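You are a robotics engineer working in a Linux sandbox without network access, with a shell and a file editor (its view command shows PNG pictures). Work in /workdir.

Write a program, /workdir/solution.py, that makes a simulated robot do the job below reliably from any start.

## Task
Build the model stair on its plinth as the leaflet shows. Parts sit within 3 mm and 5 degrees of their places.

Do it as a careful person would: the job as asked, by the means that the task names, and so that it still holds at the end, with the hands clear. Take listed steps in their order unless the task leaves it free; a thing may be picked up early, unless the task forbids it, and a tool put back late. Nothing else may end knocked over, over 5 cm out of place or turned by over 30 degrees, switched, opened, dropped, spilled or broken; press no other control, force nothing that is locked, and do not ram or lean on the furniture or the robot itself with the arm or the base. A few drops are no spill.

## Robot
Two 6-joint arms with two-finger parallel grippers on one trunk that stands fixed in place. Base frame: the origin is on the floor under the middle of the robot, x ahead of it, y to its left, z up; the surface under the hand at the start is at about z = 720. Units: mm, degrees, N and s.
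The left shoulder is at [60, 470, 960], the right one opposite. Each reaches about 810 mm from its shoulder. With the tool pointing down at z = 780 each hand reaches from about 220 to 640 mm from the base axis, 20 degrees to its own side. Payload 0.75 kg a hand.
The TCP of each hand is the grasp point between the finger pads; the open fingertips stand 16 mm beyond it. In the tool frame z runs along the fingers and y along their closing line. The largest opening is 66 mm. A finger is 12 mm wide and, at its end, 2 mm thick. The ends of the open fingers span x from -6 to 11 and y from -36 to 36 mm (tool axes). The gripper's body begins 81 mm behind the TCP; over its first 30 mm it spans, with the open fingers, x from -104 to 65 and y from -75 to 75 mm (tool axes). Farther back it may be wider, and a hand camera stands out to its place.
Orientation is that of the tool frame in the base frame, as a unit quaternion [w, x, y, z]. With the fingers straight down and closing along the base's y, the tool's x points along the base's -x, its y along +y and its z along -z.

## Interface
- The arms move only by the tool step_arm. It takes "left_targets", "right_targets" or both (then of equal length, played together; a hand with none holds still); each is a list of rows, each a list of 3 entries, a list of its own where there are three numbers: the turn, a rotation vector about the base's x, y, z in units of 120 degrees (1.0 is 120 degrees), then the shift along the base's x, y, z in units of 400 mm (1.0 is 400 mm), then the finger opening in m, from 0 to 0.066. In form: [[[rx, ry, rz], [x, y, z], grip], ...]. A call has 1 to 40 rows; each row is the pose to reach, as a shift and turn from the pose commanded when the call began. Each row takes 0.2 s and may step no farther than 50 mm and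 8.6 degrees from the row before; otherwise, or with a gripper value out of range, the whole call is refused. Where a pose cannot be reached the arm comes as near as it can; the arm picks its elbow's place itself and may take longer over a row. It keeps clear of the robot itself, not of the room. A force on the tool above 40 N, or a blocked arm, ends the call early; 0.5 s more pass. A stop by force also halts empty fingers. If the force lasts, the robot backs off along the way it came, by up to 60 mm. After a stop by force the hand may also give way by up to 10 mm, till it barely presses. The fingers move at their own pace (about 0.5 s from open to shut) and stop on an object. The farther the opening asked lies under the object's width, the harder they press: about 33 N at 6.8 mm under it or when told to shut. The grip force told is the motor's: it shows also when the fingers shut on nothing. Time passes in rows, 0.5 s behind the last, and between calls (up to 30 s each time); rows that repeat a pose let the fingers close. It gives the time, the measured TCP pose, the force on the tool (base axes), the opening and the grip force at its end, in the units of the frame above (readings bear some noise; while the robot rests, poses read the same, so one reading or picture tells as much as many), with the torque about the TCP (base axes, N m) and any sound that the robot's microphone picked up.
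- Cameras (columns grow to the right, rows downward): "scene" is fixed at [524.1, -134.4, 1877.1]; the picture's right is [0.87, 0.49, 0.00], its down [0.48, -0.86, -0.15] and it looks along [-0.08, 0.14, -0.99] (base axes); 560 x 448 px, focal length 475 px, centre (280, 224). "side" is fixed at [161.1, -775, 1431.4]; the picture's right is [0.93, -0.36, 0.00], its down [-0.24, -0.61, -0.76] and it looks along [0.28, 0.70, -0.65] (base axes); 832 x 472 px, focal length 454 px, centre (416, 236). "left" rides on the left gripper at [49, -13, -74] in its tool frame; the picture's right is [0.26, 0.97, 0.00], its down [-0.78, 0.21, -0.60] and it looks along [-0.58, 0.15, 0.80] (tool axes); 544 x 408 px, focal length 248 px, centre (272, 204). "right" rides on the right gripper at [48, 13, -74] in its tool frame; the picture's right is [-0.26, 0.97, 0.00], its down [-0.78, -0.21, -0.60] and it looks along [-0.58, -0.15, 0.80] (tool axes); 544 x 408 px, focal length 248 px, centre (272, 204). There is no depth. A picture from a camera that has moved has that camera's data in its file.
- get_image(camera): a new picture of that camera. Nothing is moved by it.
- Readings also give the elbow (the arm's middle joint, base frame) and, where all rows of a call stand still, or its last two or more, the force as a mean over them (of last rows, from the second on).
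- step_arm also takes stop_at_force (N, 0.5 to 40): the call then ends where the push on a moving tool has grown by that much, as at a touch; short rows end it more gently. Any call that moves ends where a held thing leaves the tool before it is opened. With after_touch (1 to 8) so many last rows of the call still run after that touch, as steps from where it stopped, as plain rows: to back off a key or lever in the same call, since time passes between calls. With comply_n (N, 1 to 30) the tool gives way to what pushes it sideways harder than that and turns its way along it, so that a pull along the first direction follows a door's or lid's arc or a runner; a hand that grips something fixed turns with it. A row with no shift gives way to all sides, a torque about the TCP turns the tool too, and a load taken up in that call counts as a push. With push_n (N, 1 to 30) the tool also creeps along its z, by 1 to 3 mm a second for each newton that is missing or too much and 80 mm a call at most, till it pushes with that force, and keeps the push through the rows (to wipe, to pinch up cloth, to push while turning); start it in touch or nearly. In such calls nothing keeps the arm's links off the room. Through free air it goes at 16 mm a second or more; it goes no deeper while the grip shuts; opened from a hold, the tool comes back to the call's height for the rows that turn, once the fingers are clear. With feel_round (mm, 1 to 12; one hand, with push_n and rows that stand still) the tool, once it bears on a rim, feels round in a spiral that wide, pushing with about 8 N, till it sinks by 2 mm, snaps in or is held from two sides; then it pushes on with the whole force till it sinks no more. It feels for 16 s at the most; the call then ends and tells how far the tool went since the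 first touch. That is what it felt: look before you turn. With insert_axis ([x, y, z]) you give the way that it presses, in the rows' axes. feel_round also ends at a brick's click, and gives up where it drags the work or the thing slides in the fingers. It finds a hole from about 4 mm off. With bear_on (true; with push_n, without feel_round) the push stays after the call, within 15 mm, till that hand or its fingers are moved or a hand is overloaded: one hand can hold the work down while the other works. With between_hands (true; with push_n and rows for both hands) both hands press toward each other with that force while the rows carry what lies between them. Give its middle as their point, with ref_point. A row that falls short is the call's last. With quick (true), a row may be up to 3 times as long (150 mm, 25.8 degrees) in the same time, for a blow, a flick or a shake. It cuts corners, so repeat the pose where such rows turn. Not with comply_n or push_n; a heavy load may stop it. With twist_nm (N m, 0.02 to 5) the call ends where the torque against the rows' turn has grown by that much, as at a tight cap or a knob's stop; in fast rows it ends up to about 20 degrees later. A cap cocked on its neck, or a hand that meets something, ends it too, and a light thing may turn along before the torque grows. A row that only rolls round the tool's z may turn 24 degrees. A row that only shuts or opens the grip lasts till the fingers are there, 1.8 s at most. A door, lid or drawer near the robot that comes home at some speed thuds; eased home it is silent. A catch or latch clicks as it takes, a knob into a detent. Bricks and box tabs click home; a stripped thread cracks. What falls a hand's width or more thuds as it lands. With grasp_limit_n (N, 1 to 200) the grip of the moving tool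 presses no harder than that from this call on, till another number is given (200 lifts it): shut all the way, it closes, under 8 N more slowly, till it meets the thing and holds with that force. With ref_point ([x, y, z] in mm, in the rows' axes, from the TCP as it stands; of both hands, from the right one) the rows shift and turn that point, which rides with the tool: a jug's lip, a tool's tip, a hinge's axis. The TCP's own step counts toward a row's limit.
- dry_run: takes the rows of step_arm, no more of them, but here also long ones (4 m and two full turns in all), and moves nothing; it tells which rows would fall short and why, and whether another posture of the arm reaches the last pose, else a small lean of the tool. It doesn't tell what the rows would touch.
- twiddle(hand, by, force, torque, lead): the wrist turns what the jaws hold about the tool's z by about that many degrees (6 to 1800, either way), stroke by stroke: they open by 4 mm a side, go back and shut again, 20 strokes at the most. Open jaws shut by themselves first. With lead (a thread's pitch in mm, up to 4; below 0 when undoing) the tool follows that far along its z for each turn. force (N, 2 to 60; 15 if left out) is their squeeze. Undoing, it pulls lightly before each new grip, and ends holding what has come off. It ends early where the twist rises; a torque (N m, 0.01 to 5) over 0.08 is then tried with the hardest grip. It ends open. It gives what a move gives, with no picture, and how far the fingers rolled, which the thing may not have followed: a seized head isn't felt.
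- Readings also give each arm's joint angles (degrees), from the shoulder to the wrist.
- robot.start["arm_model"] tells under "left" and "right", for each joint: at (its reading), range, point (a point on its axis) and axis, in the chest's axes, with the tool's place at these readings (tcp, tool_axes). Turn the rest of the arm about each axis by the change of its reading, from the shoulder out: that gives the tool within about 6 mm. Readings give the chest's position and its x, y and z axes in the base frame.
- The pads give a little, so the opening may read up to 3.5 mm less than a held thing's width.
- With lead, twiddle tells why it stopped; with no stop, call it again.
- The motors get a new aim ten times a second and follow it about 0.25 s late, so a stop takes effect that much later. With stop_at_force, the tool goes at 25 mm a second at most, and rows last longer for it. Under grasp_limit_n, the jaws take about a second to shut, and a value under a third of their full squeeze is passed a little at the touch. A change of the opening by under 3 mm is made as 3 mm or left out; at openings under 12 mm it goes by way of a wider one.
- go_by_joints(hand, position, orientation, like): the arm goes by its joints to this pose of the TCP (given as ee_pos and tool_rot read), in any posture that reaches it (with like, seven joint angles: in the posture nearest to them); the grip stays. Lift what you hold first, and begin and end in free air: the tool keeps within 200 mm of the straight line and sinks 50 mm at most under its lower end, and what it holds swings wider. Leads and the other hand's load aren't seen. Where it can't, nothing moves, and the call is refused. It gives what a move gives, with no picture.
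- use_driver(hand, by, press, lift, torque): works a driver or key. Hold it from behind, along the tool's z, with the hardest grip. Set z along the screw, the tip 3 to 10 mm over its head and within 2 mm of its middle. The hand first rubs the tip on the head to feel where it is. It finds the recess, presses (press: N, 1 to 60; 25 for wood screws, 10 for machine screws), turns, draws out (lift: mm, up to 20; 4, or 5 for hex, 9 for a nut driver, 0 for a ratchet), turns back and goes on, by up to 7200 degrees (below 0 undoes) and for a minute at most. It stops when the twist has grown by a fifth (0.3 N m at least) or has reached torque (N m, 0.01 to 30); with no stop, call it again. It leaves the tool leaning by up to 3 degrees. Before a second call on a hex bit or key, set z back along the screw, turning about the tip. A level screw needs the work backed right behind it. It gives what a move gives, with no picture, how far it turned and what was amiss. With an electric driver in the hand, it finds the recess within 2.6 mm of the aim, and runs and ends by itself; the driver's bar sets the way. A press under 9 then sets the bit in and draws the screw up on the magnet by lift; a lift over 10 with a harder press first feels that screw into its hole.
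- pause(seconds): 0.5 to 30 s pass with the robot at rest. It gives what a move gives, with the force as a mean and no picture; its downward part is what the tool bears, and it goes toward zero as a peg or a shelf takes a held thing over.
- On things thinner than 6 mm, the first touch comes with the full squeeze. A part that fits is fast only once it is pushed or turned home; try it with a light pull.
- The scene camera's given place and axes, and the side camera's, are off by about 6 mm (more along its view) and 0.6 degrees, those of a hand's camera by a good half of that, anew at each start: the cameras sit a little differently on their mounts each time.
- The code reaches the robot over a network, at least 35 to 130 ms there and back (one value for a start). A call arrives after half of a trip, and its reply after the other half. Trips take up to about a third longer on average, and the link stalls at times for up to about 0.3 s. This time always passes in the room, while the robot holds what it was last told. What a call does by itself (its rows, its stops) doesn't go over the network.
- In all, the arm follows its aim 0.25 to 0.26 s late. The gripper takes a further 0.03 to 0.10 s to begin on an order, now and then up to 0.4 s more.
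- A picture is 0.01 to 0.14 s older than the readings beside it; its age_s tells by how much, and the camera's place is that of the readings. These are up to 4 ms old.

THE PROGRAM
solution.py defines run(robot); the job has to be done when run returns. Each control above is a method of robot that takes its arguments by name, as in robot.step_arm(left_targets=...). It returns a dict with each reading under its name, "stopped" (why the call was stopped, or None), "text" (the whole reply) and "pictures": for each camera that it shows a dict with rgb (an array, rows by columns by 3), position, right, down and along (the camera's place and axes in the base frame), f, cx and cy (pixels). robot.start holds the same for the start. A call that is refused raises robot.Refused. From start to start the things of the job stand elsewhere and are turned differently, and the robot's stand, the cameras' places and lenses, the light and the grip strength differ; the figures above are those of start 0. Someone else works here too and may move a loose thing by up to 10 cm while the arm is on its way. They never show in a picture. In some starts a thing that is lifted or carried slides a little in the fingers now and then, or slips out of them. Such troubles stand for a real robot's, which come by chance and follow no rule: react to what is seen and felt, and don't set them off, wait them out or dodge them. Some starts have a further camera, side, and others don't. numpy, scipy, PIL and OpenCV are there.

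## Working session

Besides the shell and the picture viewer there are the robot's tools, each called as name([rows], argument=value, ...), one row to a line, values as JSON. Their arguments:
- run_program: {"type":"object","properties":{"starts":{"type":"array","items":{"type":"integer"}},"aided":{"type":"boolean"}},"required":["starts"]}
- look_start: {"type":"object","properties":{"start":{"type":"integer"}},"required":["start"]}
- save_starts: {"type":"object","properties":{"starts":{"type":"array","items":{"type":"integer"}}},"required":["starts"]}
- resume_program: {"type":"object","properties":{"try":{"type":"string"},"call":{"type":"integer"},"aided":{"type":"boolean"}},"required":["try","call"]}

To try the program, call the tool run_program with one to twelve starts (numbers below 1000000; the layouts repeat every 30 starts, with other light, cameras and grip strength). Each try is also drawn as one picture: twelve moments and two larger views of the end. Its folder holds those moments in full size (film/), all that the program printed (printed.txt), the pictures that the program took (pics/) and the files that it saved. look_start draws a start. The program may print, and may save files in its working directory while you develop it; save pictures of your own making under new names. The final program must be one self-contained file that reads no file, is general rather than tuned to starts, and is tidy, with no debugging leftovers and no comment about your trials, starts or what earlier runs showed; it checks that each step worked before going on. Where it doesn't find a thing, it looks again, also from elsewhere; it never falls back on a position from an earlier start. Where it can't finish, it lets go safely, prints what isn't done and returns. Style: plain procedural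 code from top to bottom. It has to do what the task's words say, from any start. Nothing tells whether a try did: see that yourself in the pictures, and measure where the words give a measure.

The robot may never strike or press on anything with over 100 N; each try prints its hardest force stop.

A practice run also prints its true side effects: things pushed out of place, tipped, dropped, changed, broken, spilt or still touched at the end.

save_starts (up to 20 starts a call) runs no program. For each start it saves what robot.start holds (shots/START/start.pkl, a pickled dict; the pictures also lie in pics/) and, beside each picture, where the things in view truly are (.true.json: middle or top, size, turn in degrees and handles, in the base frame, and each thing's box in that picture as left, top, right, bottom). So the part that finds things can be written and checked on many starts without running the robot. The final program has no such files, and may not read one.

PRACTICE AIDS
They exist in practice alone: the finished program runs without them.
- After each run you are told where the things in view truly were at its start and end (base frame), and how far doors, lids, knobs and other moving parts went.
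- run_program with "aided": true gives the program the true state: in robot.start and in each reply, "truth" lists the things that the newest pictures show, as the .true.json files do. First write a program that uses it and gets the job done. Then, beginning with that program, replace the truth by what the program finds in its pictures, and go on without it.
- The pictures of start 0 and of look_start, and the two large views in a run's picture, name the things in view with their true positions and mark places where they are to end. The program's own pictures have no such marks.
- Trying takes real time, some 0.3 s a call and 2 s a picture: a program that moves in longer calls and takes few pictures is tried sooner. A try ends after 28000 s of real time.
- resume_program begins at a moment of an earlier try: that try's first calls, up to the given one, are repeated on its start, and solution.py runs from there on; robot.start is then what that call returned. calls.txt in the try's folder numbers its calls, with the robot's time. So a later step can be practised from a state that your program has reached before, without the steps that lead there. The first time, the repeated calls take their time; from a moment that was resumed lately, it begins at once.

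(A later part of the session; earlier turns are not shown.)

run_program(starts=[183,184,185,188,189,194,198,203,205,206,207,209])

```text
start 183: the program ran to its end; ended at 1940 s after 889 calls; force stops 0; side effects: none; picture: runs/059_start183/film.png
truly, at the start (base frame, mm): plain string middle [615.0, -310.0, 790.0], turned -90.0 degrees; bored string middle [675.0, -310.0, 790.0], turned -90.0 degrees; riser middle [615.0, 322.0, 739.0], turned -90.0 degrees; tread middle [454.0, 394.0, 732.0], turned -85.0 degrees; spindle middle [505.0, -235.0, 786.0], turned -90.0 degrees; riser middle [615.0, 284.0, 739.0], turned -90.0 degrees; tread middle [448.0, 303.0, 732.0], turned -86.0 degrees; spindle middle [505.0, -275.0, 786.0], turned -90.0 degrees; riser middle [615.0, 246.0, 739.0], turned -90.0 degrees; tread middle [439.0, 216.0, 732.0], turned -93.0 degrees; spindle middle [505.0, -315.0, 786.0], turned -90.0 degrees; riser middle [615.0, 208.0, 739.0], turned -90.0 degrees; tread middle [467.0, 137.0, 732.0], turned -90.0 degrees; spindle middle [505.0, -355.0, 786.0], turned -90.0 degrees; handrail middle [528.0, -52.0, 728.0], turned -89.0 degrees; short newel post middle [457.0, -430.0, 804.0], turned -90.0 degrees
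truly, at the end (base frame, mm): plain string middle [573.0, -1.0, 796.0], turned -90.0 degrees; bored string middle [657.0, -1.0, 796.0], turned -90.0 degrees; riser middle [615.0, -51.0, 839.0], turned 90.0 degrees; tread middle [615.0, -21.0, 828.0], turned -90.0 degrees; spindle middle [657.0, 68.0, 814.0], turned -10.0 degrees; riser middle [615.0, -7.0, 809.0], turned 90.0 degrees; tread middle [615.0, -64.0, 858.0], turned -90.0 degrees; spindle middle [657.0, 24.0, 844.0], turned 110.0 degrees; riser middle [615.0, 37.0, 779.0], turned -90.0 degrees; tread middle [615.0, 24.0, 798.0], turned -89.0 degrees; spindle middle [505.0, -315.0, 786.0], turned -90.0 degrees; riser middle [615.0, 81.0, 749.0], turned -90.0 degrees; tread middle [615.0, 68.0, 768.0], turned -90.0 degrees; spindle middle [505.0, -355.0, 786.0], turned -90.0 degrees; handrail middle [528.0, -52.0, 728.0], turned -89.0 degrees; short newel post middle [657.0, 108.0, 804.0], turned 89.0 degrees
Not done: spindle 2, spindle 3, spindle 4, handrail, lower cap, upper cap

start 184: the program ran to its end; ended at 1809 s after 955 calls; force stops 0; side effects: none; picture: runs/059_start184/film.png
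truly, at the start (base frame, mm): plain string middle [565.0, -360.0, 790.0], turned -90.0 degrees; bored string middle [625.0, -360.0, 790.0], turned -90.0 degrees; riser middle [565.0, 272.0, 739.0], turned -90.0 degrees; tread middle [402.0, 342.0, 732.0], turned -90.0 degrees; spindle middle [455.0, -285.0, 786.0], turned -90.0 degrees; riser middle [565.0, 234.0, 739.0], turned -90.0 degrees; tread middle [409.0, 267.0, 732.0], turned -95.0 degrees; spindle middle [455.0, -325.0, 786.0], turned -90.0 degrees; riser middle [565.0, 196.0, 739.0], turned -90.0 degrees; tread middle [407.0, 184.0, 732.0], turned -92.0 degrees; spindle middle [455.0, -365.0, 786.0], turned -90.0 degrees; riser middle [565.0, 158.0, 739.0], turned -90.0 degrees; tread middle [413.0, 92.0, 732.0], turned -84.0 degrees; spindle middle [455.0, -405.0, 786.0], turned -90.0 degrees; handrail middle [440.0, -116.0, 728.0], turned -90.0 degrees; short newel post middle [407.0, -480.0, 804.0], turned -90.0 degrees
truly, at the end (base frame, mm): plain string middle [523.0, -51.0, 797.0], turned -90.0 degrees; bored string middle [607.0, -51.0, 796.0], turned -90.0 degrees; riser middle [565.0, -101.0, 839.0], turned 90.0 degrees; tread middle [565.0, -70.0, 828.0], turned -89.0 degrees; spindle middle [607.0, 17.0, 814.0], turned -50.0 degrees; riser middle [565.0, -57.0, 809.0], turned 90.0 degrees; tread middle [565.0, -114.0, 858.0], turned -90.0 degrees; spindle middle [607.0, -26.0, 844.0], turned -11.0 degrees; riser middle [565.0, -13.0, 779.0], turned -90.0 degrees; tread middle [566.0, 18.0, 768.0], turned -90.0 degrees; spindle middle [607.0, -71.0, 874.0], turned 10.0 degrees; riser middle [565.0, 31.0, 749.0], turned -90.0 degrees; tread middle [565.0, -27.0, 798.0], turned -90.0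 degrees; spindle middle [607.0, -115.0, 904.0], turned -11.0 degrees; handrail middle [607.0, -49.0, 923.0], turned -90.0 degrees; short newel post middle [607.0, 58.0, 804.0], turned -90.0 degrees
The stair is built.

start 185: the program ran to its end; ended at 1710 s after 886 calls; force stops 0; side effects: none; picture: runs/059_start185/film.png
truly, at the start (base frame, mm): plain string middle [465.0, -410.0, 790.0], turned -90.0 degrees; bored string middle [525.0, -410.0, 790.0], turned -90.0 degrees; riser middle [465.0, 222.0, 739.0], turned -90.0 degrees; tread middle [299.0, 290.0, 732.0], turned -93.0 degrees; spindle middle [355.0, -335.0, 786.0], turned -90.0 degrees; riser middle [465.0, 184.0, 739.0], turned -90.0 degrees; tread middle [292.0, 198.0, 732.0], turned -95.0 degrees; spindle middle [355.0, -375.0, 786.0], turned -90.0 degrees; riser middle [465.0, 146.0, 739.0], turned -90.0 degrees; tread middle [289.0, 121.0, 732.0], turned -90.0 degrees; spindle middle [355.0, -415.0, 786.0], turned -90.0 degrees; riser middle [465.0, 108.0, 739.0], turned -90.0 degrees; tread middle [307.0, 52.0, 732.0], turned -91.0 degrees; spindle middle [355.0, -455.0, 786.0], turned -90.0 degrees; handrail middle [312.0, -189.0, 728.0], turned -91.0 degrees; short newel post middle [307.0, -530.0, 804.0], turned -90.0 degrees
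truly, at the end (base frame, mm): plain string middle [423.0, -101.0, 797.0], turned -90.0 degrees; bored string middle [507.0, -101.0, 796.0], turned -90.0 degrees; riser middle [465.0, -151.0, 839.0], turned 90.0 degrees; tread middle [465.0, -33.0, 768.0], turned -90.0 degrees; spindle middle [507.0, -33.0, 814.0], turned 91.0 degrees; riser middle [465.0, -107.0, 809.0], turned 90.0 degrees; tread middle [465.0, -165.0, 858.0], turned -90.0 degrees; spindle middle [507.0, -77.0, 844.0], turned 91.0 degrees; riser middle [465.0, -63.0, 779.0], turned -90.0 degrees; tread middle [465.0, -121.0, 828.0], turned -90.0 degrees; spindle middle [507.0, -120.0, 874.0], turned 10.0 degrees; riser middle [465.0, -19.0, 749.0], turned -90.0 degrees; tread middle [465.0, -76.0, 798.0], turned -89.0 degrees; spindle middle [507.0, -165.0, 904.0], turned -4.0 degrees; handrail middle [507.0, -99.0, 923.0], turned -90.0 degrees; short newel post middle [507.0, 8.0, 804.0], turned -90.0 degrees
The stair is built.

start 188: the program ran to its end; ended at 1716 s after 933 calls; force stops 0; side effects: none; picture: runs/059_start188/film.png
truly, at the start (base frame, mm): plain string middle [565.0, -310.0, 790.0], turned -90.0 degrees; bored string middle [625.0, -310.0, 790.0], turned -90.0 degrees; riser middle [565.0, 322.0, 739.0], turned -90.0 degrees; tread middle [392.0, 393.0, 732.0], turned -84.0 degrees; spindle middle [455.0, -235.0, 786.0], turned -90.0 degrees; riser middle [565.0, 284.0, 739.0], turned -90.0 degrees; tread middle [406.0, 296.0, 732.0], turned -91.0 degrees; spindle middle [455.0, -275.0, 786.0], turned -90.0 degrees; riser middle [565.0, 246.0, 739.0], turned -90.0 degrees; tread middle [413.0, 216.0, 732.0], turned -84.0 degrees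; spindle middle [455.0, -315.0, 786.0], turned -90.0 degrees; riser middle [565.0, 208.0, 739.0], turned -90.0 degrees; tread middle [402.0, 140.0, 732.0], turned -90.0 degrees; spindle middle [455.0, -355.0, 786.0], turned -90.0 degrees; handrail middle [460.0, -43.0, 728.0], turned -92.0 degrees; short newel post middle [407.0, -430.0, 804.0], turned -90.0 degrees
truly, at the end (base frame, mm): plain string middle [523.0, -1.0, 797.0], turned -90.0 degrees; bored string middle [607.0, -1.0, 796.0], turned -90.0 degrees; riser middle [565.0, -51.0, 839.0], turned 90.0 degrees; tread middle [566.0, -64.0, 858.0], turned -90.0 degrees; spindle middle [607.0, 67.0, 814.0], turned 32.0 degrees; riser middle [565.0, -8.0, 809.0], turned -90.0 degrees; tread middle [566.0, 23.0, 798.0], turned -90.0 degrees; spindle middle [607.0, 23.0, 844.0], turned -51.0 degrees; riser middle [565.0, 36.0, 779.0], turned -90.0 degrees; tread middle [565.0, -21.0, 828.0], turned -90.0 degrees; spindle middle [607.0, -21.0, 874.0], turned 30.0 degrees; riser middle [565.0, 81.0, 749.0], turned -90.0 degrees; tread middle [565.0, 67.0, 768.0], turned -90.0 degrees; spindle middle [607.0, -65.0, 904.0], turned -151.0 degrees; handrail middle [607.0, 1.0, 923.0], turned -90.0 degrees; short newel post middle [607.0, 108.0, 804.0], turned 90.0 degrees
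The stair is built.

start 189: the program ran to its end; ended at 1770 s after 937 calls; force stops 0; side effects: none; picture: runs/059_start189/film.png
truly, at the start (base frame, mm): plain string middle [515.0, -260.0, 790.0], turned -90.0 degrees; bored string middle [575.0, -260.0, 790.0], turned -90.0 degrees; riser middle [515.0, 372.0, 739.0], turned -90.0 degrees; tread middle [352.0, 442.0, 732.0], turned -90.0 degrees; spindle middle [405.0, -185.0, 786.0], turned -90.0 degrees; riser middle [515.0, 334.0, 739.0], turned -90.0 degrees; tread middle [361.0, 352.0, 732.0], turned -86.0 degrees; spindle middle [405.0, -225.0, 786.0], turned -90.0 degrees; riser middle [515.0, 296.0, 739.0], turned -90.0 degrees; tread middle [340.0, 270.0, 732.0], turned -89.0 degrees; spindle middle [405.0, -265.0, 786.0], turned -90.0 degrees; riser middle [515.0, 258.0, 739.0], turned -90.0 degrees; tread middle [352.0, 190.0, 732.0], turned -90.0 degrees; spindle middle [405.0, -305.0, 786.0], turned -90.0 degrees; handrail middle [411.0, -28.0, 728.0], turned 82.0 degrees; short newel post middle [357.0, -380.0, 804.0], turned -90.0 degrees
truly, at the end (base frame, mm): plain string middle [473.0, 49.0, 797.0], turned -90.0 degrees; bored string middle [557.0, 49.0, 796.0], turned -90.0 degrees; riser middle [515.0, -1.0, 839.0], turned -90.0 degrees; tread middle [516.0, 29.0, 828.0], turned -90.0 degrees; spindle middle [557.0, 117.0, 814.0], turned -51.0 degrees; riser middle [515.0, 43.0, 809.0], turned -90.0 degrees; tread middle [515.0, 73.0, 798.0], turned -90.0 degrees; spindle middle [557.0, 73.0, 844.0], turned -11.0 degrees; riser middle [515.0, 87.0, 779.0], turned 90.0 degrees; tread middle [515.0, -15.0, 858.0], turned -90.0 degrees; spindle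 middle [557.0, 29.0, 874.0], turned 10.0 degrees; riser middle [515.0, 131.0, 749.0], turned -90.0 degrees; tread middle [515.0, 117.0, 768.0], turned -90.0 degrees; spindle middle [557.0, -15.0, 904.0], turned 10.0 degrees; handrail middle [557.0, 51.0, 923.0], turned -90.0 degrees; short newel post middle [557.0, 158.0, 804.0], turned -88.0 degrees
The stair is built.

start 194: the program ran to its end; ended at 1753 s after 934 calls; force stops 0; side effects: none; picture: runs/059_start194/film.png
truly, at the start (base frame, mm): plain string middle [565.0, -260.0, 790.0], turned -90.0 degrees; bored string middle [625.0, -260.0, 790.0], turned -90.0 degrees; riser middle [565.0, 372.0, 739.0], turned -90.0 degrees; tread middle [399.0, 444.0, 732.0], turned -97.0 degrees; spindle middle [455.0, -185.0, 786.0], turned -90.0 degrees; riser middle [565.0, 334.0, 739.0], turned -90.0 degrees; tread middle [399.0, 348.0, 732.0], turned -90.0 degrees; spindle middle [455.0, -225.0, 786.0], turned -90.0 degrees; riser middle [565.0, 296.0, 739.0], turned -90.0 degrees; tread middle [406.0, 272.0, 732.0], turned -93.0 degrees; spindle middle [455.0, -265.0, 786.0], turned -90.0 degrees; riser middle [565.0, 258.0, 739.0], turned -90.0 degrees; tread middle [402.0, 191.0, 732.0], turned -90.0 degrees; spindle middle [455.0, -305.0, 786.0], turned -90.0 degrees; handrail middle [416.0, -7.0, 728.0], turned -98.0 degrees; short newel post middle [407.0, -380.0, 804.0], turned -90.0 degrees
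truly, at the end (base frame, mm): plain string middle [523.0, 49.0, 796.0], turned -90.0 degrees; bored string middle [607.0, 49.0, 796.0], turned -90.0 degrees; riser middle [565.0, -1.0, 839.0], turned -90.0 degrees; tread middle [565.0, -15.0, 858.0], turned -90.0 degrees; spindle middle [607.0, 117.0, 814.0], turned 71.0 degrees; riser middle [565.0, 43.0, 809.0], turned -90.0 degrees; tread middle [566.0, 29.0, 828.0], turned -90.0 degrees; spindle middle [607.0, 73.0, 844.0], turned 50.0 degrees; riser middle [565.0, 87.0, 779.0], turned -90.0 degrees; tread middle [566.0, 73.0, 798.0], turned -91.0 degrees; spindle middle [607.0, 30.0, 874.0], turned -10.0 degrees; riser middle [565.0, 131.0, 749.0], turned -90.0 degrees; tread middle [565.0, 118.0, 768.0], turned -90.0 degrees; spindle middle [607.0, -14.0, 904.0], turned -10.0 degrees; handrail middle [607.0, 51.0, 923.0], turned -90.0 degrees; short newel post middle [607.0, 158.0, 804.0], turned 90.0 degrees
The stair is built.

start 198: the program ran to its end; ended at 1751 s after 955 calls; force stops 0; side effects: none; picture: runs/059_start198/film.png
truly, at the start (base frame, mm): plain string middle [565.0, -260.0, 790.0], turned -90.0 degrees; bored string middle [625.0, -260.0, 790.0], turned -90.0 degrees; riser middle [565.0, 372.0, 739.0], turned -90.0 degrees; tread middle [396.0, 427.0, 732.0], turned -89.0 degrees; spindle middle [455.0, -185.0, 786.0], turned -90.0 degrees; riser middle [565.0, 334.0, 739.0], turned -90.0 degrees; tread middle [391.0, 348.0, 732.0], turned -88.0 degrees; spindle middle [455.0, -225.0, 786.0], turned -90.0 degrees; riser middle [565.0, 296.0, 739.0], turned -90.0 degrees; tread middle [413.0, 264.0, 732.0], turned -91.0 degrees; spindle middle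 [455.0, -265.0, 786.0], turned -90.0 degrees; riser middle [565.0, 258.0, 739.0], turned -90.0 degrees; tread middle [402.0, 191.0, 732.0], turned -90.0 degrees; spindle middle [455.0, -305.0, 786.0], turned -90.0 degrees; handrail middle [574.0, -142.0, 728.0], turned -1.0 degrees; short newel post middle [407.0, -380.0, 804.0], turned -90.0 degrees
truly, at the end (base frame, mm): plain string middle [523.0, 49.0, 797.0], turned -90.0 degrees; bored string middle [607.0, 49.0, 796.0], turned -90.0 degrees; riser middle [565.0, -1.0, 839.0], turned -90.0 degrees; tread middle [566.0, 29.0, 828.0], turned -90.0 degrees; spindle middle [607.0, 117.0, 814.0], turned 128.0 degrees; riser middle [565.0, 43.0, 809.0], turned -90.0 degrees; tread middle [565.0, -15.0, 858.0], turned -90.0 degrees; spindle middle [607.0, 73.0, 844.0], turned 31.0 degrees; riser middle [565.0, 87.0, 779.0], turned -90.0 degrees; tread middle [565.0, 73.0, 798.0], turned -89.0 degrees; spindle middle [607.0, 30.0, 874.0], turned -11.0 degrees; riser middle [565.0, 131.0, 749.0], turned -90.0 degrees; tread middle [565.0, 118.0, 768.0], turned -90.0 degrees; spindle middle [607.0, -14.0, 904.0], turned -11.0 degrees; handrail middle [607.0, 51.0, 923.0], turned -90.0 degrees; newel cap middle [607.0, -56.0, 1029.0], turned -1.0 degrees
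The stair is built.

start 203: the program ran to its end; ended at 1733 s after 934 calls; force stops 0; side effects: none; picture: runs/059_start203/film.png
truly, at the start (base frame, mm): plain string middle [515.0, -360.0, 790.0], turned -90.0 degrees; bored string middle [575.0, -360.0, 790.0], turned -90.0 degrees; riser middle [515.0, 272.0, 739.0], turned -90.0 degrees; tread middle [357.0, 337.0, 732.0], turned -90.0 degrees; spindle middle [405.0, -285.0, 786.0], turned -90.0 degrees; riser middle [515.0, 234.0, 739.0], turned -90.0 degrees; tread middle [362.0, 249.0, 732.0], turned -94.0 degrees; spindle middle [405.0, -325.0, 786.0], turned -90.0 degrees; riser middle [515.0, 196.0, 739.0], turned -90.0 degrees; tread middle [360.0, 161.0, 732.0], turned -88.0 degrees; spindle middle [405.0, -365.0, 786.0], turned -90.0 degrees; riser middle [515.0, 158.0, 739.0], turned -90.0 degrees; tread middle [352.0, 91.0, 732.0], turned -90.0 degrees; spindle middle [405.0, -405.0, 786.0], turned -90.0 degrees; handrail middle [309.0, -145.0, 728.0], turned 75.0 degrees; short newel post middle [357.0, -480.0, 804.0], turned -90.0 degrees
truly, at the end (base frame, mm): plain string middle [473.0, -51.0, 797.0], turned -90.0 degrees; bored string middle [557.0, -51.0, 796.0], turned -90.0 degrees; riser middle [515.0, -101.0, 839.0], turned 90.0 degrees; tread middle [515.0, -115.0, 858.0], turned -90.0 degrees; spindle middle [557.0, 17.0, 814.0], turned -70.0 degrees; riser middle [515.0, -57.0, 809.0], turned 90.0 degrees; tread middle [515.0, -71.0, 828.0], turned -90.0 degrees; spindle middle [557.0, -26.0, 844.0], turned 72.0 degrees; riser middle [515.0, -13.0, 779.0], turned -90.0 degrees; tread middle [515.0, -27.0, 798.0], turned -90.0 degrees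; spindle middle [557.0, -70.0, 874.0], turned 32.0 degrees; riser middle [515.0, 31.0, 749.0], turned -90.0 degrees; tread middle [515.0, 17.0, 768.0], turned -90.0 degrees; spindle middle [557.0, -114.0, 904.0], turned 10.0 degrees; handrail middle [557.0, -49.0, 923.0], turned -90.0 degrees; short newel post middle [557.0, 58.0, 804.0], turned 90.0 degrees
The stair is built.

start 205: the program ran to its end; ended at 1791 s after 917 calls; force stops 0; side effects: none; picture: runs/059_start205/film.png
truly, at the start (base frame, mm): plain string middle [565.0, -310.0, 790.0], turned -90.0 degrees; bored string middle [625.0, -310.0, 790.0], turned -90.0 degrees; riser middle [565.0, 322.0, 739.0], turned -90.0 degrees; tread middle [393.0, 389.0, 732.0], turned -94.0 degrees; spindle middle [455.0, -235.0, 786.0], turned -90.0 degrees; riser middle [565.0, 284.0, 739.0], turned -90.0 degrees; tread middle [391.0, 305.0, 732.0], turned -91.0 degrees; spindle middle [455.0, -275.0, 786.0], turned -90.0 degrees; riser middle [565.0, 246.0, 739.0], turned -90.0 degrees; tread middle [400.0, 229.0, 732.0], turned -96.0 degrees; spindle middle [455.0, -315.0, 786.0], turned -90.0 degrees; riser middle [565.0, 208.0, 739.0], turned -90.0 degrees; tread middle [416.0, 145.0, 732.0], turned -89.0 degrees; spindle middle [455.0, -355.0, 786.0], turned -90.0 degrees; handrail middle [438.0, -56.0, 728.0], turned -98.0 degrees; short newel post middle [407.0, -430.0, 804.0], turned -90.0 degrees
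truly, at the end (base frame, mm): plain string middle [523.0, -1.0, 797.0], turned -90.0 degrees; bored string middle [607.0, -1.0, 796.0], turned -90.0 degrees; riser middle [565.0, -51.0, 839.0], turned 90.0 degrees; tread middle [566.0, -21.0, 828.0], turned -90.0 degrees; spindle middle [607.0, 67.0, 814.0], turned 72.0 degrees; riser middle [565.0, -7.0, 809.0], turned -90.0 degrees; tread middle [565.0, -65.0, 858.0], turned -90.0 degrees; spindle middle [607.0, 24.0, 844.0], turned -50.0 degrees; riser middle [565.0, 37.0, 779.0], turned -90.0 degrees; tread middle [565.0, 24.0, 798.0], turned -90.0 degrees; spindle middle [607.0, -21.0, 874.0], turned 30.0 degrees; riser middle [565.0, 81.0, 749.0], turned -90.0 degrees; tread middle [566.0, 67.0, 768.0], turned -91.0 degrees; spindle middle [607.0, -64.0, 904.0], turned -128.0 degrees; handrail middle [607.0, 1.0, 923.0], turned -90.0 degrees; short newel post middle [607.0, 108.0, 804.0], turned 90.0 degrees
The stair is built.

start 206: the program ran to its end; ended at 1874 s after 997 calls; force stops 0; side effects: none; picture: runs/059_start206/film.png
truly, at the start (base frame, mm): plain string middle [515.0, -260.0, 790.0], turned -90.0 degrees; bored string middle [575.0, -260.0, 790.0], turned -90.0 degrees; riser middle [515.0, 372.0, 739.0], turned -90.0 degrees; tread middle [359.0, 442.0, 732.0], turned -92.0 degrees; spindle middle [405.0, -185.0, 786.0], turned -90.0 degrees; riser middle [515.0, 334.0, 739.0], turned -90.0 degrees; tread middle [343.0, 361.0, 732.0], turned -82.0 degrees; spindle middle [405.0, -225.0, 786.0], turned -90.0 degrees; riser middle [515.0, 296.0, 739.0], turned -90.0 degrees; tread middle [342.0, 276.0, 732.0], turned -91.0 degrees; spindle middle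 [405.0, -265.0, 786.0], turned -90.0 degrees; riser middle [515.0, 258.0, 739.0], turned -90.0 degrees; tread middle [342.0, 193.0, 732.0], turned -85.0 degrees; spindle middle [405.0, -305.0, 786.0], turned -90.0 degrees; handrail middle [611.0, 57.0, 728.0], turned -95.0 degrees; short newel post middle [357.0, -380.0, 804.0], turned -90.0 degrees
truly, at the end (base frame, mm): plain string middle [473.0, 49.0, 796.0], turned -90.0 degrees; bored string middle [557.0, 49.0, 796.0], turned -90.0 degrees; riser middle [515.0, -1.0, 839.0], turned -90.0 degrees; tread middle [516.0, 117.0, 768.0], turned -90.0 degrees; spindle middle [557.0, 118.0, 814.0], turned -52.0 degrees; riser middle [515.0, 43.0, 809.0], turned -90.0 degrees; tread middle [515.0, 74.0, 798.0], turned -90.0 degrees; spindle middle [557.0, 74.0, 844.0], turned -49.0 degrees; riser middle [515.0, 87.0, 779.0], turned 90.0 degrees; tread middle [515.0, 29.0, 828.0], turned -90.0 degrees; spindle middle [557.0, 30.0, 874.0], turned 32.0 degrees; riser middle [515.0, 131.0, 749.0], turned -90.0 degrees; tread middle [515.0, -14.0, 858.0], turned -90.0 degrees; spindle middle [557.0, -14.0, 904.0], turned -149.0 degrees; handrail middle [557.0, 51.0, 923.0], turned -90.0 degrees; short newel post middle [557.0, 158.0, 804.0], turned -90.0 degrees
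The stair is built.

start 207: the program ran to its end; ended at 1883 s after 923 calls; force stops 0; side effects: none; picture: runs/059_start207/film.png
truly, at the start (base frame, mm): plain string middle [465.0, -310.0, 790.0], turned -90.0 degrees; bored string middle [525.0, -310.0, 790.0], turned -90.0 degrees; riser middle [465.0, 322.0, 739.0], turned -90.0 degrees; tread middle [311.0, 387.0, 732.0], turned -85.0 degrees; spindle middle [355.0, -235.0, 786.0], turned -90.0 degrees; riser middle [465.0, 284.0, 739.0], turned -90.0 degrees; tread middle [311.0, 308.0, 732.0], turned -86.0 degrees; spindle middle [355.0, -275.0, 786.0], turned -90.0 degrees; riser middle [465.0, 246.0, 739.0], turned -90.0 degrees; tread middle [293.0, 216.0, 732.0], turned -93.0 degrees; spindle middle [355.0, -315.0, 786.0], turned -90.0 degrees; riser middle [465.0, 208.0, 739.0], turned -90.0 degrees; tread middle [299.0, 140.0, 732.0], turned -94.0 degrees; spindle middle [355.0, -355.0, 786.0], turned -90.0 degrees; handrail middle [300.0, -30.0, 728.0], turned 111.0 degrees; short newel post middle [307.0, -430.0, 804.0], turned -90.0 degrees
truly, at the end (base frame, mm): plain string middle [423.0, -1.0, 797.0], turned -90.0 degrees; bored string middle [507.0, -1.0, 796.0], turned -90.0 degrees; riser middle [465.0, -51.0, 839.0], turned -89.0 degrees; tread middle [465.0, -20.0, 828.0], turned -89.0 degrees; spindle middle [507.0, 68.0, 814.0], turned -50.0 degrees; riser middle [465.0, -7.0, 809.0], turned -90.0 degrees; tread middle [465.0, 68.0, 768.0], turned -89.0 degrees; spindle middle [507.0, 24.0, 844.0], turned 51.0 degrees; riser middle [465.0, 37.0, 779.0], turned 90.0 degrees; tread middle [465.0, -64.0, 858.0], turned -90.0 degrees; spindle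 middle [507.0, -20.0, 874.0], turned 10.0 degrees; riser middle [465.0, 81.0, 749.0], turned 90.0 degrees; tread middle [465.0, 24.0, 798.0], turned -90.0 degrees; spindle middle [507.0, -64.0, 904.0], turned -10.0 degrees; handrail middle [507.0, 1.0, 923.0], turned -90.0 degrees; short newel post middle [507.0, 108.0, 804.0], turned -90.0 degrees
The stair is built.

start 209: the program ran to its end; ended at 1900 s after 956 calls; force stops 0; side effects: none; picture: runs/059_start209/film.png
truly, at the start (base frame, mm): plain string middle [465.0, -210.0, 790.0], turned -90.0 degrees; bored string middle [525.0, -210.0, 790.0], turned -90.0 degrees; riser middle [465.0, 422.0, 739.0], turned -90.0 degrees; tread middle [302.0, 485.0, 732.0], turned -90.0 degrees; spindle middle [355.0, -135.0, 786.0], turned -90.0 degrees; riser middle [465.0, 384.0, 739.0], turned -90.0 degrees; tread middle [309.0, 401.0, 732.0], turned -86.0 degrees; spindle middle [355.0, -175.0, 786.0], turned -90.0 degrees; riser middle [465.0, 346.0, 739.0], turned -90.0 degrees; tread middle [302.0, 324.0, 732.0], turned -90.0 degrees; spindle middle [355.0, -215.0, 786.0], turned -90.0 degrees; riser middle [465.0, 308.0, 739.0], turned -90.0 degrees; tread middle [301.0, 242.0, 732.0], turned -87.0 degrees; spindle middle [355.0, -255.0, 786.0], turned -90.0 degrees; handrail middle [399.0, -71.0, 728.0], turned -2.0 degrees; short newel post middle [307.0, -330.0, 804.0], turned -90.0 degrees
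truly, at the end (base frame, mm): plain string middle [423.0, 99.0, 796.0], turned -90.0 degrees; bored string middle [507.0, 99.0, 796.0], turned -90.0 degrees; riser middle [465.0, 49.0, 839.0], turned -90.0 degrees; tread middle [465.0, 35.0, 858.0], turned -91.0 degrees; spindle middle [507.0, 167.0, 814.0], turned -14.0 degrees; riser middle [465.0, 93.0, 809.0], turned -90.0 degrees; tread middle [466.0, 167.0, 768.0], turned -91.0 degrees; spindle middle [507.0, 123.0, 844.0], turned -53.0 degrees; riser middle [465.0, 137.0, 779.0], turned -90.0 degrees; tread middle [465.0, 80.0, 828.0], turned -90.0 degrees; spindle middle [507.0, 79.0, 874.0], turned 10.0 degrees; riser middle [465.0, 181.0, 749.0], turned -90.0 degrees; tread middle [465.0, 123.0, 798.0], turned -90.0 degrees; spindle middle [507.0, 36.0, 904.0], turned 149.0 degrees; handrail middle [507.0, 101.0, 923.0], turned -90.0 degrees; short newel post middle [507.0, 208.0, 804.0], turned -90.0 degrees
The stair is built.
```

```bash
cd /workdir; awk '/STATE spindle 2/{p=1} p' runs/059_start183/log.txt | grep -vE 'wider None|travel|posts|None n' | cut -c1-200 | head -90
```

```text
[739 1440|1244] STATE spindle 2 call 739
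[739 1440|1246] PLAN spindle 2 0 0 0 right at [ 1.  0. 36.] dir [ 0.9  0.  -0.5] cl [-0. -1. -0.] -> left at [-0. -1. 78.] dir [-0.4 -0.7 -0.5] cl [ 1. -0.  0.]
[744 1463|1255]    wider spindle 2 0.67 0.7 [-1.41 -0.29  0.62 -0.12  0.65 -0.  ]
[744 1463|1255]    #480 right spindle 2 n 87 q 0.67 x [-0.11 -0.09  0.   -0.01  0.02  0.  ] sd [0.5  0.14 0.37 0.23 0.49 0.61]
[747 1468|1257]    #482 right spindle 2 n 87 q 0.61 x [-0.07 -0.14  0.01 -0.01  0.02  0.01] sd [0.43 0.13 0.35 0.18 0.47 0.61]
[749 1471|1258]   seen spindle 2 [-0.18 -0.14  0.01 -0.02  0.05 -0.  ]
[750 1473|1258]   closed 10.4 for 12.0 tool moved [ 0.09  0.27  0.04  0.1   0.03 -0.01]
[752 1475|1261]    wider spindle 2 0.54 0.54 [ 0.2   0.11  0.48 -0.17  0.27  0.  ]
[752 1475|1261]    #484 right spindle 2 n 58 q 0.53 x [ 0.24  0.1   0.29 -0.17  0.29  0.  ] sd [0.57 0.17 0.68 0.36 0.98 0.8 ]
[752 1475|1261]   in hand [ 0.23 -0.03 -0.09 -0.09 -0.26 -0.15] 10.4
[752 1475|1262] PLAN spindle 2 0.12 0 0 right at [ 1. -0. 35.] dir [ 0.9  0.  -0.5] cl [-0. -1. -0.] -> left at [-1.  1. 78.] dir [-0.7  0.6 -0.5] cl [-1. -1.  0.]
[754 1482|1266]    #486 right spindle 2 n 56 q 0.74 x [ 0.1   0.03  0.1   0.01 -0.01  0.08] sd [0.71 0.44 0.38 0.8  0.61 0.86]
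[757 1492|1270]    #487 left spindle 2 n 70 q 0.68 x [-0.32  0.87  0.1  -0.01  0.09 -0.35] sd [0.8  0.99 0.3  0.72 0.56 1.14]
[759 1494|1272]    #488 left spindle 2 n 68 q 0.67 x [ 0.36  0.5   0.13  0.01  0.13 -0.31] sd [0.69 0.89 0.26 0.71 0.53 1.08]
[763 1501|1274]   seen spindle 2 [ 0.46  0.44  1.28  0.06  0.27 -0.74]
[764 1502|1275]   closed 8.3 for 9.5 tool moved [ 0.67  0.61 -0.06 -0.02 -0.29 -0.02]
[767 1507|1277]    #489 left spindle 2 n 66 q 0.91 x [ 0.45  0.36  0.3  -0.09 -0.29  0.44] sd [0.79 0.98 0.28 0.7  0.57 1.3 ]
[767 1507|1277]   in hand [-0.35  0.04  0.34 -0.06  0.42  0.1 ] 8.6
[767 1507|1278] PLAN spindle 2 0.25 0 0 left at [-0.  0. 77.] dir [-0.7  0.6 -0.5] cl [-1. -1. -0.]
[775 1537|1299]    wider spindle 2 0.35 0.35 [ 1.15 -0.34 -1.32  0.15  0.21 -0.  ]
[775 1537|1300]    wider spindle 2 0.35 0.37 [ 1.23 -0.35 -1.33  0.17  0.28 -0.  ]
[775 1537|1300]    #492 left spindle 2 n 66 q 0.22 x [ 0.04 -0.03 -0.12  0.08  0.04 -0.01] sd [1.11 0.35 0.92 0.52 1.35 0.8 ]
[775 1537|1300]    #493 right spindle 2 n 72 q 0.44 x [ 0.91 -0.5  -0.03 -0.23 -0.34 -0.01] sd [0.75 0.51 1.04 0.63 0.94 0.81]
[775 1537|1311]   at 0.35 [-0.84 -1.72 46.01 -0.13 -0.19 -0.42]
[778 1543|1319]    wider spindle 2 0.38 0.42 [ 0.36  0.08 -1.29  0.27  0.31  0.  ]
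[778 1543|1320]    wider spindle 2 0.38 0.43 [ 0.51  0.08 -1.47  0.31  0.43  0.  ]
[778 1543|1320]    #496 left spindle 2 n 65 q 0.22 x [ 0.12  0.1  -0.08  0.18 -0.16  0.  ] sd [0.53 0.23 0.94 0.41 0.79 0.8 ]
[778 1543|1320]    #497 right spindle 2 n 67 q 0.5 x [-0.19 -0.08 -0.11 -0.06  0.28 -0.  ] sd [0.63 0.45 0.98 0.55 0.74 0.81]
[778 1543|1327]   at 0.38 [-0.9  -0.81 30.97  0.02  0.36 -0.4 ]
[782 1551|1331]    #498 left spindle 2 n 65 q 0.14 x [ 0.14  0.2  -0.13  0.31 -0.19  0.  ] sd [0.73 0.28 0.99 0.48 0.94 0.86]
[782 1551|1331]    #499 right spindle 2 n 63 q 0.53 x [-0.36  0.16  0.02  0.16  0.41 -0.  ] sd [0.7  0.51 1.09 0.56 0.78 0.87]
[782 1551|1331]   lower 0 16.72 0 h 17.76 off [-0.33  0.44 17.75  0.03  0.4   0.13] F [4.0, -5.1, -1.9]
[785 1554|1334]    #500 left spindle 2 n 65 q 0.14 x [ 0.07  0.13 -0.12  0.21 -0.11  0.  ] sd [0.79 0.29 1.04 0.49 0.99 0.91]
[785 1554|1334]    #501 right spindle 2 n 58 q 0.55 x [ 0.09 -0.09  0.08  0.06  0.17 -0.  ] sd [0.74 0.55 1.17 0.6  0.86 0.93]
[785 1554|1334]   lower 0 10.76 0 h 12.23 off [ 0.36 -0.2  12.23 -0.22  0.03  0.19] F [1.7, -3.0, -1.5]
[788 1556|1337]    #502 left spindle 2 n 65 q 0.15 x [ 0.02  0.1  -0.19  0.15 -0.04  0.  ] sd [0.83 0.29 1.05 0.47 1.03 0.96]
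[788 1556|1337]    #503 right spindle 2 n 49 q 0.64 x [-0.13 -0.01 -0.06  0.03  0.15 -0.  ] sd [0.79 0.59 1.24 0.63 0.89 0.98]
[788 1556|1337]   lower 0 4.23 0 h 4.8 off [-0.25 -0.42  4.8  -0.14  0.18  0.02] F [-1.8, 2.2, -2.7]
[791 1559|1340]    #504 left spindle 2 n 65 q 0.18 x [ 0.07  0.22 -0.28  0.33 -0.15  0.01] sd [0.87 0.29 1.07 0.45 1.02 1.  ]
[791 1559|1340]    #505 right spindle 2 n 48 q 0.65 x [-0.37  0.1  -0.08  0.23  0.54 -0.  ] sd [0.85 0.64 1.26 0.65 0.91 1.03]
[791 1559|1340]   lower 0 -2.0 0 h 1.27 off [-0.05 -0.43  1.27  0.11  0.25 -0.36] F [-2.7, 3.2, 0.0]
[796 1565|1347]    wider spindle 2 0.45 0.44 [ 0.64  0.35  0.16 -0.06  0.31 -0.  ]
[796 1565|1348]    wider spindle 2 0.45 0.44 [ 0.7   0.39  0.43 -0.23  0.55 -0.01]
[796 1565|1348]    #508 left spindle 2 n 95 q 0.15 x [ 0.09  0.32  0.05 -0.01  0.   -0.  ] sd [0.65 0.41 1.   0.66 0.71 0.71]
[796 1565|1348]    #509 right spindle 2 n 73 q 0.65 x [ 0.07 -0.06  0.09  0.07  0.09 -0.  ] sd [0.54 0.46 0.98 0.55 0.61 0.7 ]
[796 1565|1348] PUT spindle 2 0.45 [ 0.05 -0.04  0.09  0.07  0.09 -0.  ]
[800 1577|1354]    wider spindle 2 0.41 0.48 [-0.58  0.8   0.18  0.13  0.19  0.  ]
[800 1577|1355]    wider spindle 2 0.5 0.5 [-2.29  2.96  1.2   0.78  0.67  0.01]
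[800 1577|1355]    #511 left spindle 2 n 93 q 0.5 x [-3.23  4.11  1.44  1.    0.88  0.01] sd [ 3.53  4.49  3.52  3.86  3.12 10.58]
[800 1577|1355] PUT spindle 2 0.5 [-3.41  4.32  1.44  1.    0.88  0.01]
[802 1583|1361]    wider spindle 2 0.34 0.34 [-0.16  0.19 -0.11  0.16  0.05  0.  ]
[802 1583|1361]    wider spindle 2 0.34 0.39 [-0.47  0.14 -0.26  0.18  0.19 -0.  ]
[802 1583|1361]    #513 left spindle 2 n 93 q 0.33 x [-0.02  0.16 -0.02  0.1   0.01  0.  ] sd [0.65 0.45 0.98 0.6  0.71 0.71]
[802 1583|1361] PUT spindle 2 0.34 [0. 0. 0. 0. 0. 0.]
[805 1592|1368] scene spindle 2
[806 1592|1373] afar V5 spindle 2 [0.05 0.05 0.05 0.05 0.05 0.04] [ 68. -71. -71.] [-235.  594.    6.] TRUE None
[806 1592|1374] sweep spindle 2 [42.  24.3 24.6]
[808 1598|1388] afar V6 spindle 2 [0.35 0.15 0.15 0.15 0.14 0.12] [ 3.  3. -0.] [ 42.  24. 124.] TRUE None
[810 1608|1403] inspect V7 spindle 2 [0.04 0.03 0.03 0.03 0.03 0.03] [ 81. -22. -30.] [ 106. -329.    9.] TRUE None
[813 1625|1409] inspect V8 spindle 2 [0. 0. 0. 0. 0. 0.] [86. 32. 32.] [ 197. -162.    6.] TRUE None
[813 1625|1409] sweep spindle 2 [60.  0.  0.]
[815 1629|1416] afar V9 spindle 2 [0.02 0.   0.   0.   0.  ] [ 0. -1.  0.] [ 43.  24. 124.] TRUE None
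[815 1629|1416] sweep spindle 2 [-50.   0.   0.]
[817 1635|1423] afar V10 spindle 2 [0.08 0.   0.   0.   0.  ] [-0. -0.  0.] [ 42.  24. 124.] TRUE None
[817 1635|1423] sweep spindle 2 [ 60. 210.   0.]
[820 1646|1434] afar V11 spindle 2 [0.06 0.01 0.01 0.01 0.01 0.01] [ 1. -1.  0.] [ 41.  24. 124.] TRUE None
[820 1646|1434] sweep spindle 2 [-160.    0.    0.]
[823 1660|1442] afar V12 spindle 2 [0.01 0.   0.   0.   0.   0.  ] [-74.  61. -61.] [-317.  -39.    6.] TRUE None
[823 1660|1442] sweep spindle 2 [-50. 210.   0.]
[826 1677|1450] afar V13 spindle 2 [0. 0. 0. 0. 0. 0.] [49. 94. 94.] [-284.  198.    6.] TRUE None
[826 1677|1450] sweep spindle 2 [  60. -210.    0.]
[829 1689|1458] afar V14 spindle 2 [0.09 0.09 0.   0.   0.   0.  ] [101.  15.  13.] [  90. -355.   12.] TRUE None
[829 1689|1458] sweep spindle 2 [ -50. -210.    0.]
[832 1700|1465] afar V15 spindle 2 [0.02 0.01 0.   0.   0.  ] [-0. -1. -0.] [-111. -314.   67.] TRUE None
[832 1700|1465] sweep spindle 2 [-160.  210.    0.]
[836 1717|1477] afar V16 spindle 2 [0. 0. 0. 0. 0. 0.] [87. 25. 25.] [-51. 480.   6.] TRUE None
[836 1717|1477] sweep spindle 2 [-160. -210.    0.]
[839 1731|1490] afar V17 spindle 2 [0.03 0.   0.   0.   0.  ] [ 0. -1. -0.] [-111. -315.   67.] TRUE None
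[840 1738|1492] scene spindle 2
[841 1738|1500] afar V18 spindle 2 [0.05 0.05 0.05 0.04 0.04 0.04] [-69. -70.  70.] [-209.  593.    6.] TRUE None
[841 1738|1500] sweep spindle 2 [42.  24.3 24.6]
[843 1745|1510] afar V19 spindle 2 [0.34 0.3  0.27 0.23 0.21 0.12] [ 3.  3. -0.] [ 42.  24. 124.] TRUE None
[845 1753|1523] inspect V20 spindle 2 [0.11 0.1  0.1  0.08 0.08 0.08] [ 51. -93. -93.] [222. -91.   6.] TRUE None
[848 1768|1535] inspect V21 spindle 2 [0.09 0.03 0.03 0.03 0.03 0.02] [1. 3. 0.] [ 41.  25. 123.] TRUE None
[850 1772|1538] inspect V22 spindle 2 [0. 0. 0. 0. 0. 0.] [ -38.  104. -104.] [ 283. -266.    6.] TRUE None
[850 1772|1538] sweep spindle 2 [60.  0.  0.]
[852 1776|1549] afar V23 spindle 2 [0.23 0.22 0.19 0.18 0.15 0.14] [ 72. -16. -11.] [ 84. 164.  19.] TRUE None
[855 1789|1561] inspect V24 spindle 2 [0.01 0.01 0.01 0.   0.   0.  ] [ 74. -18. -13.] [ 84. 165.  19.] TRUE None
[858 1801|1573] inspect V25 spindle 2 [0.02 0.02 0.02 0.02 0.01 0.  ] [ 1.  5. -0.] [-107. -275.   66.] TRUE None
[858 1801|1573] sweep spindle 2 [-50.   0.   0.]
```

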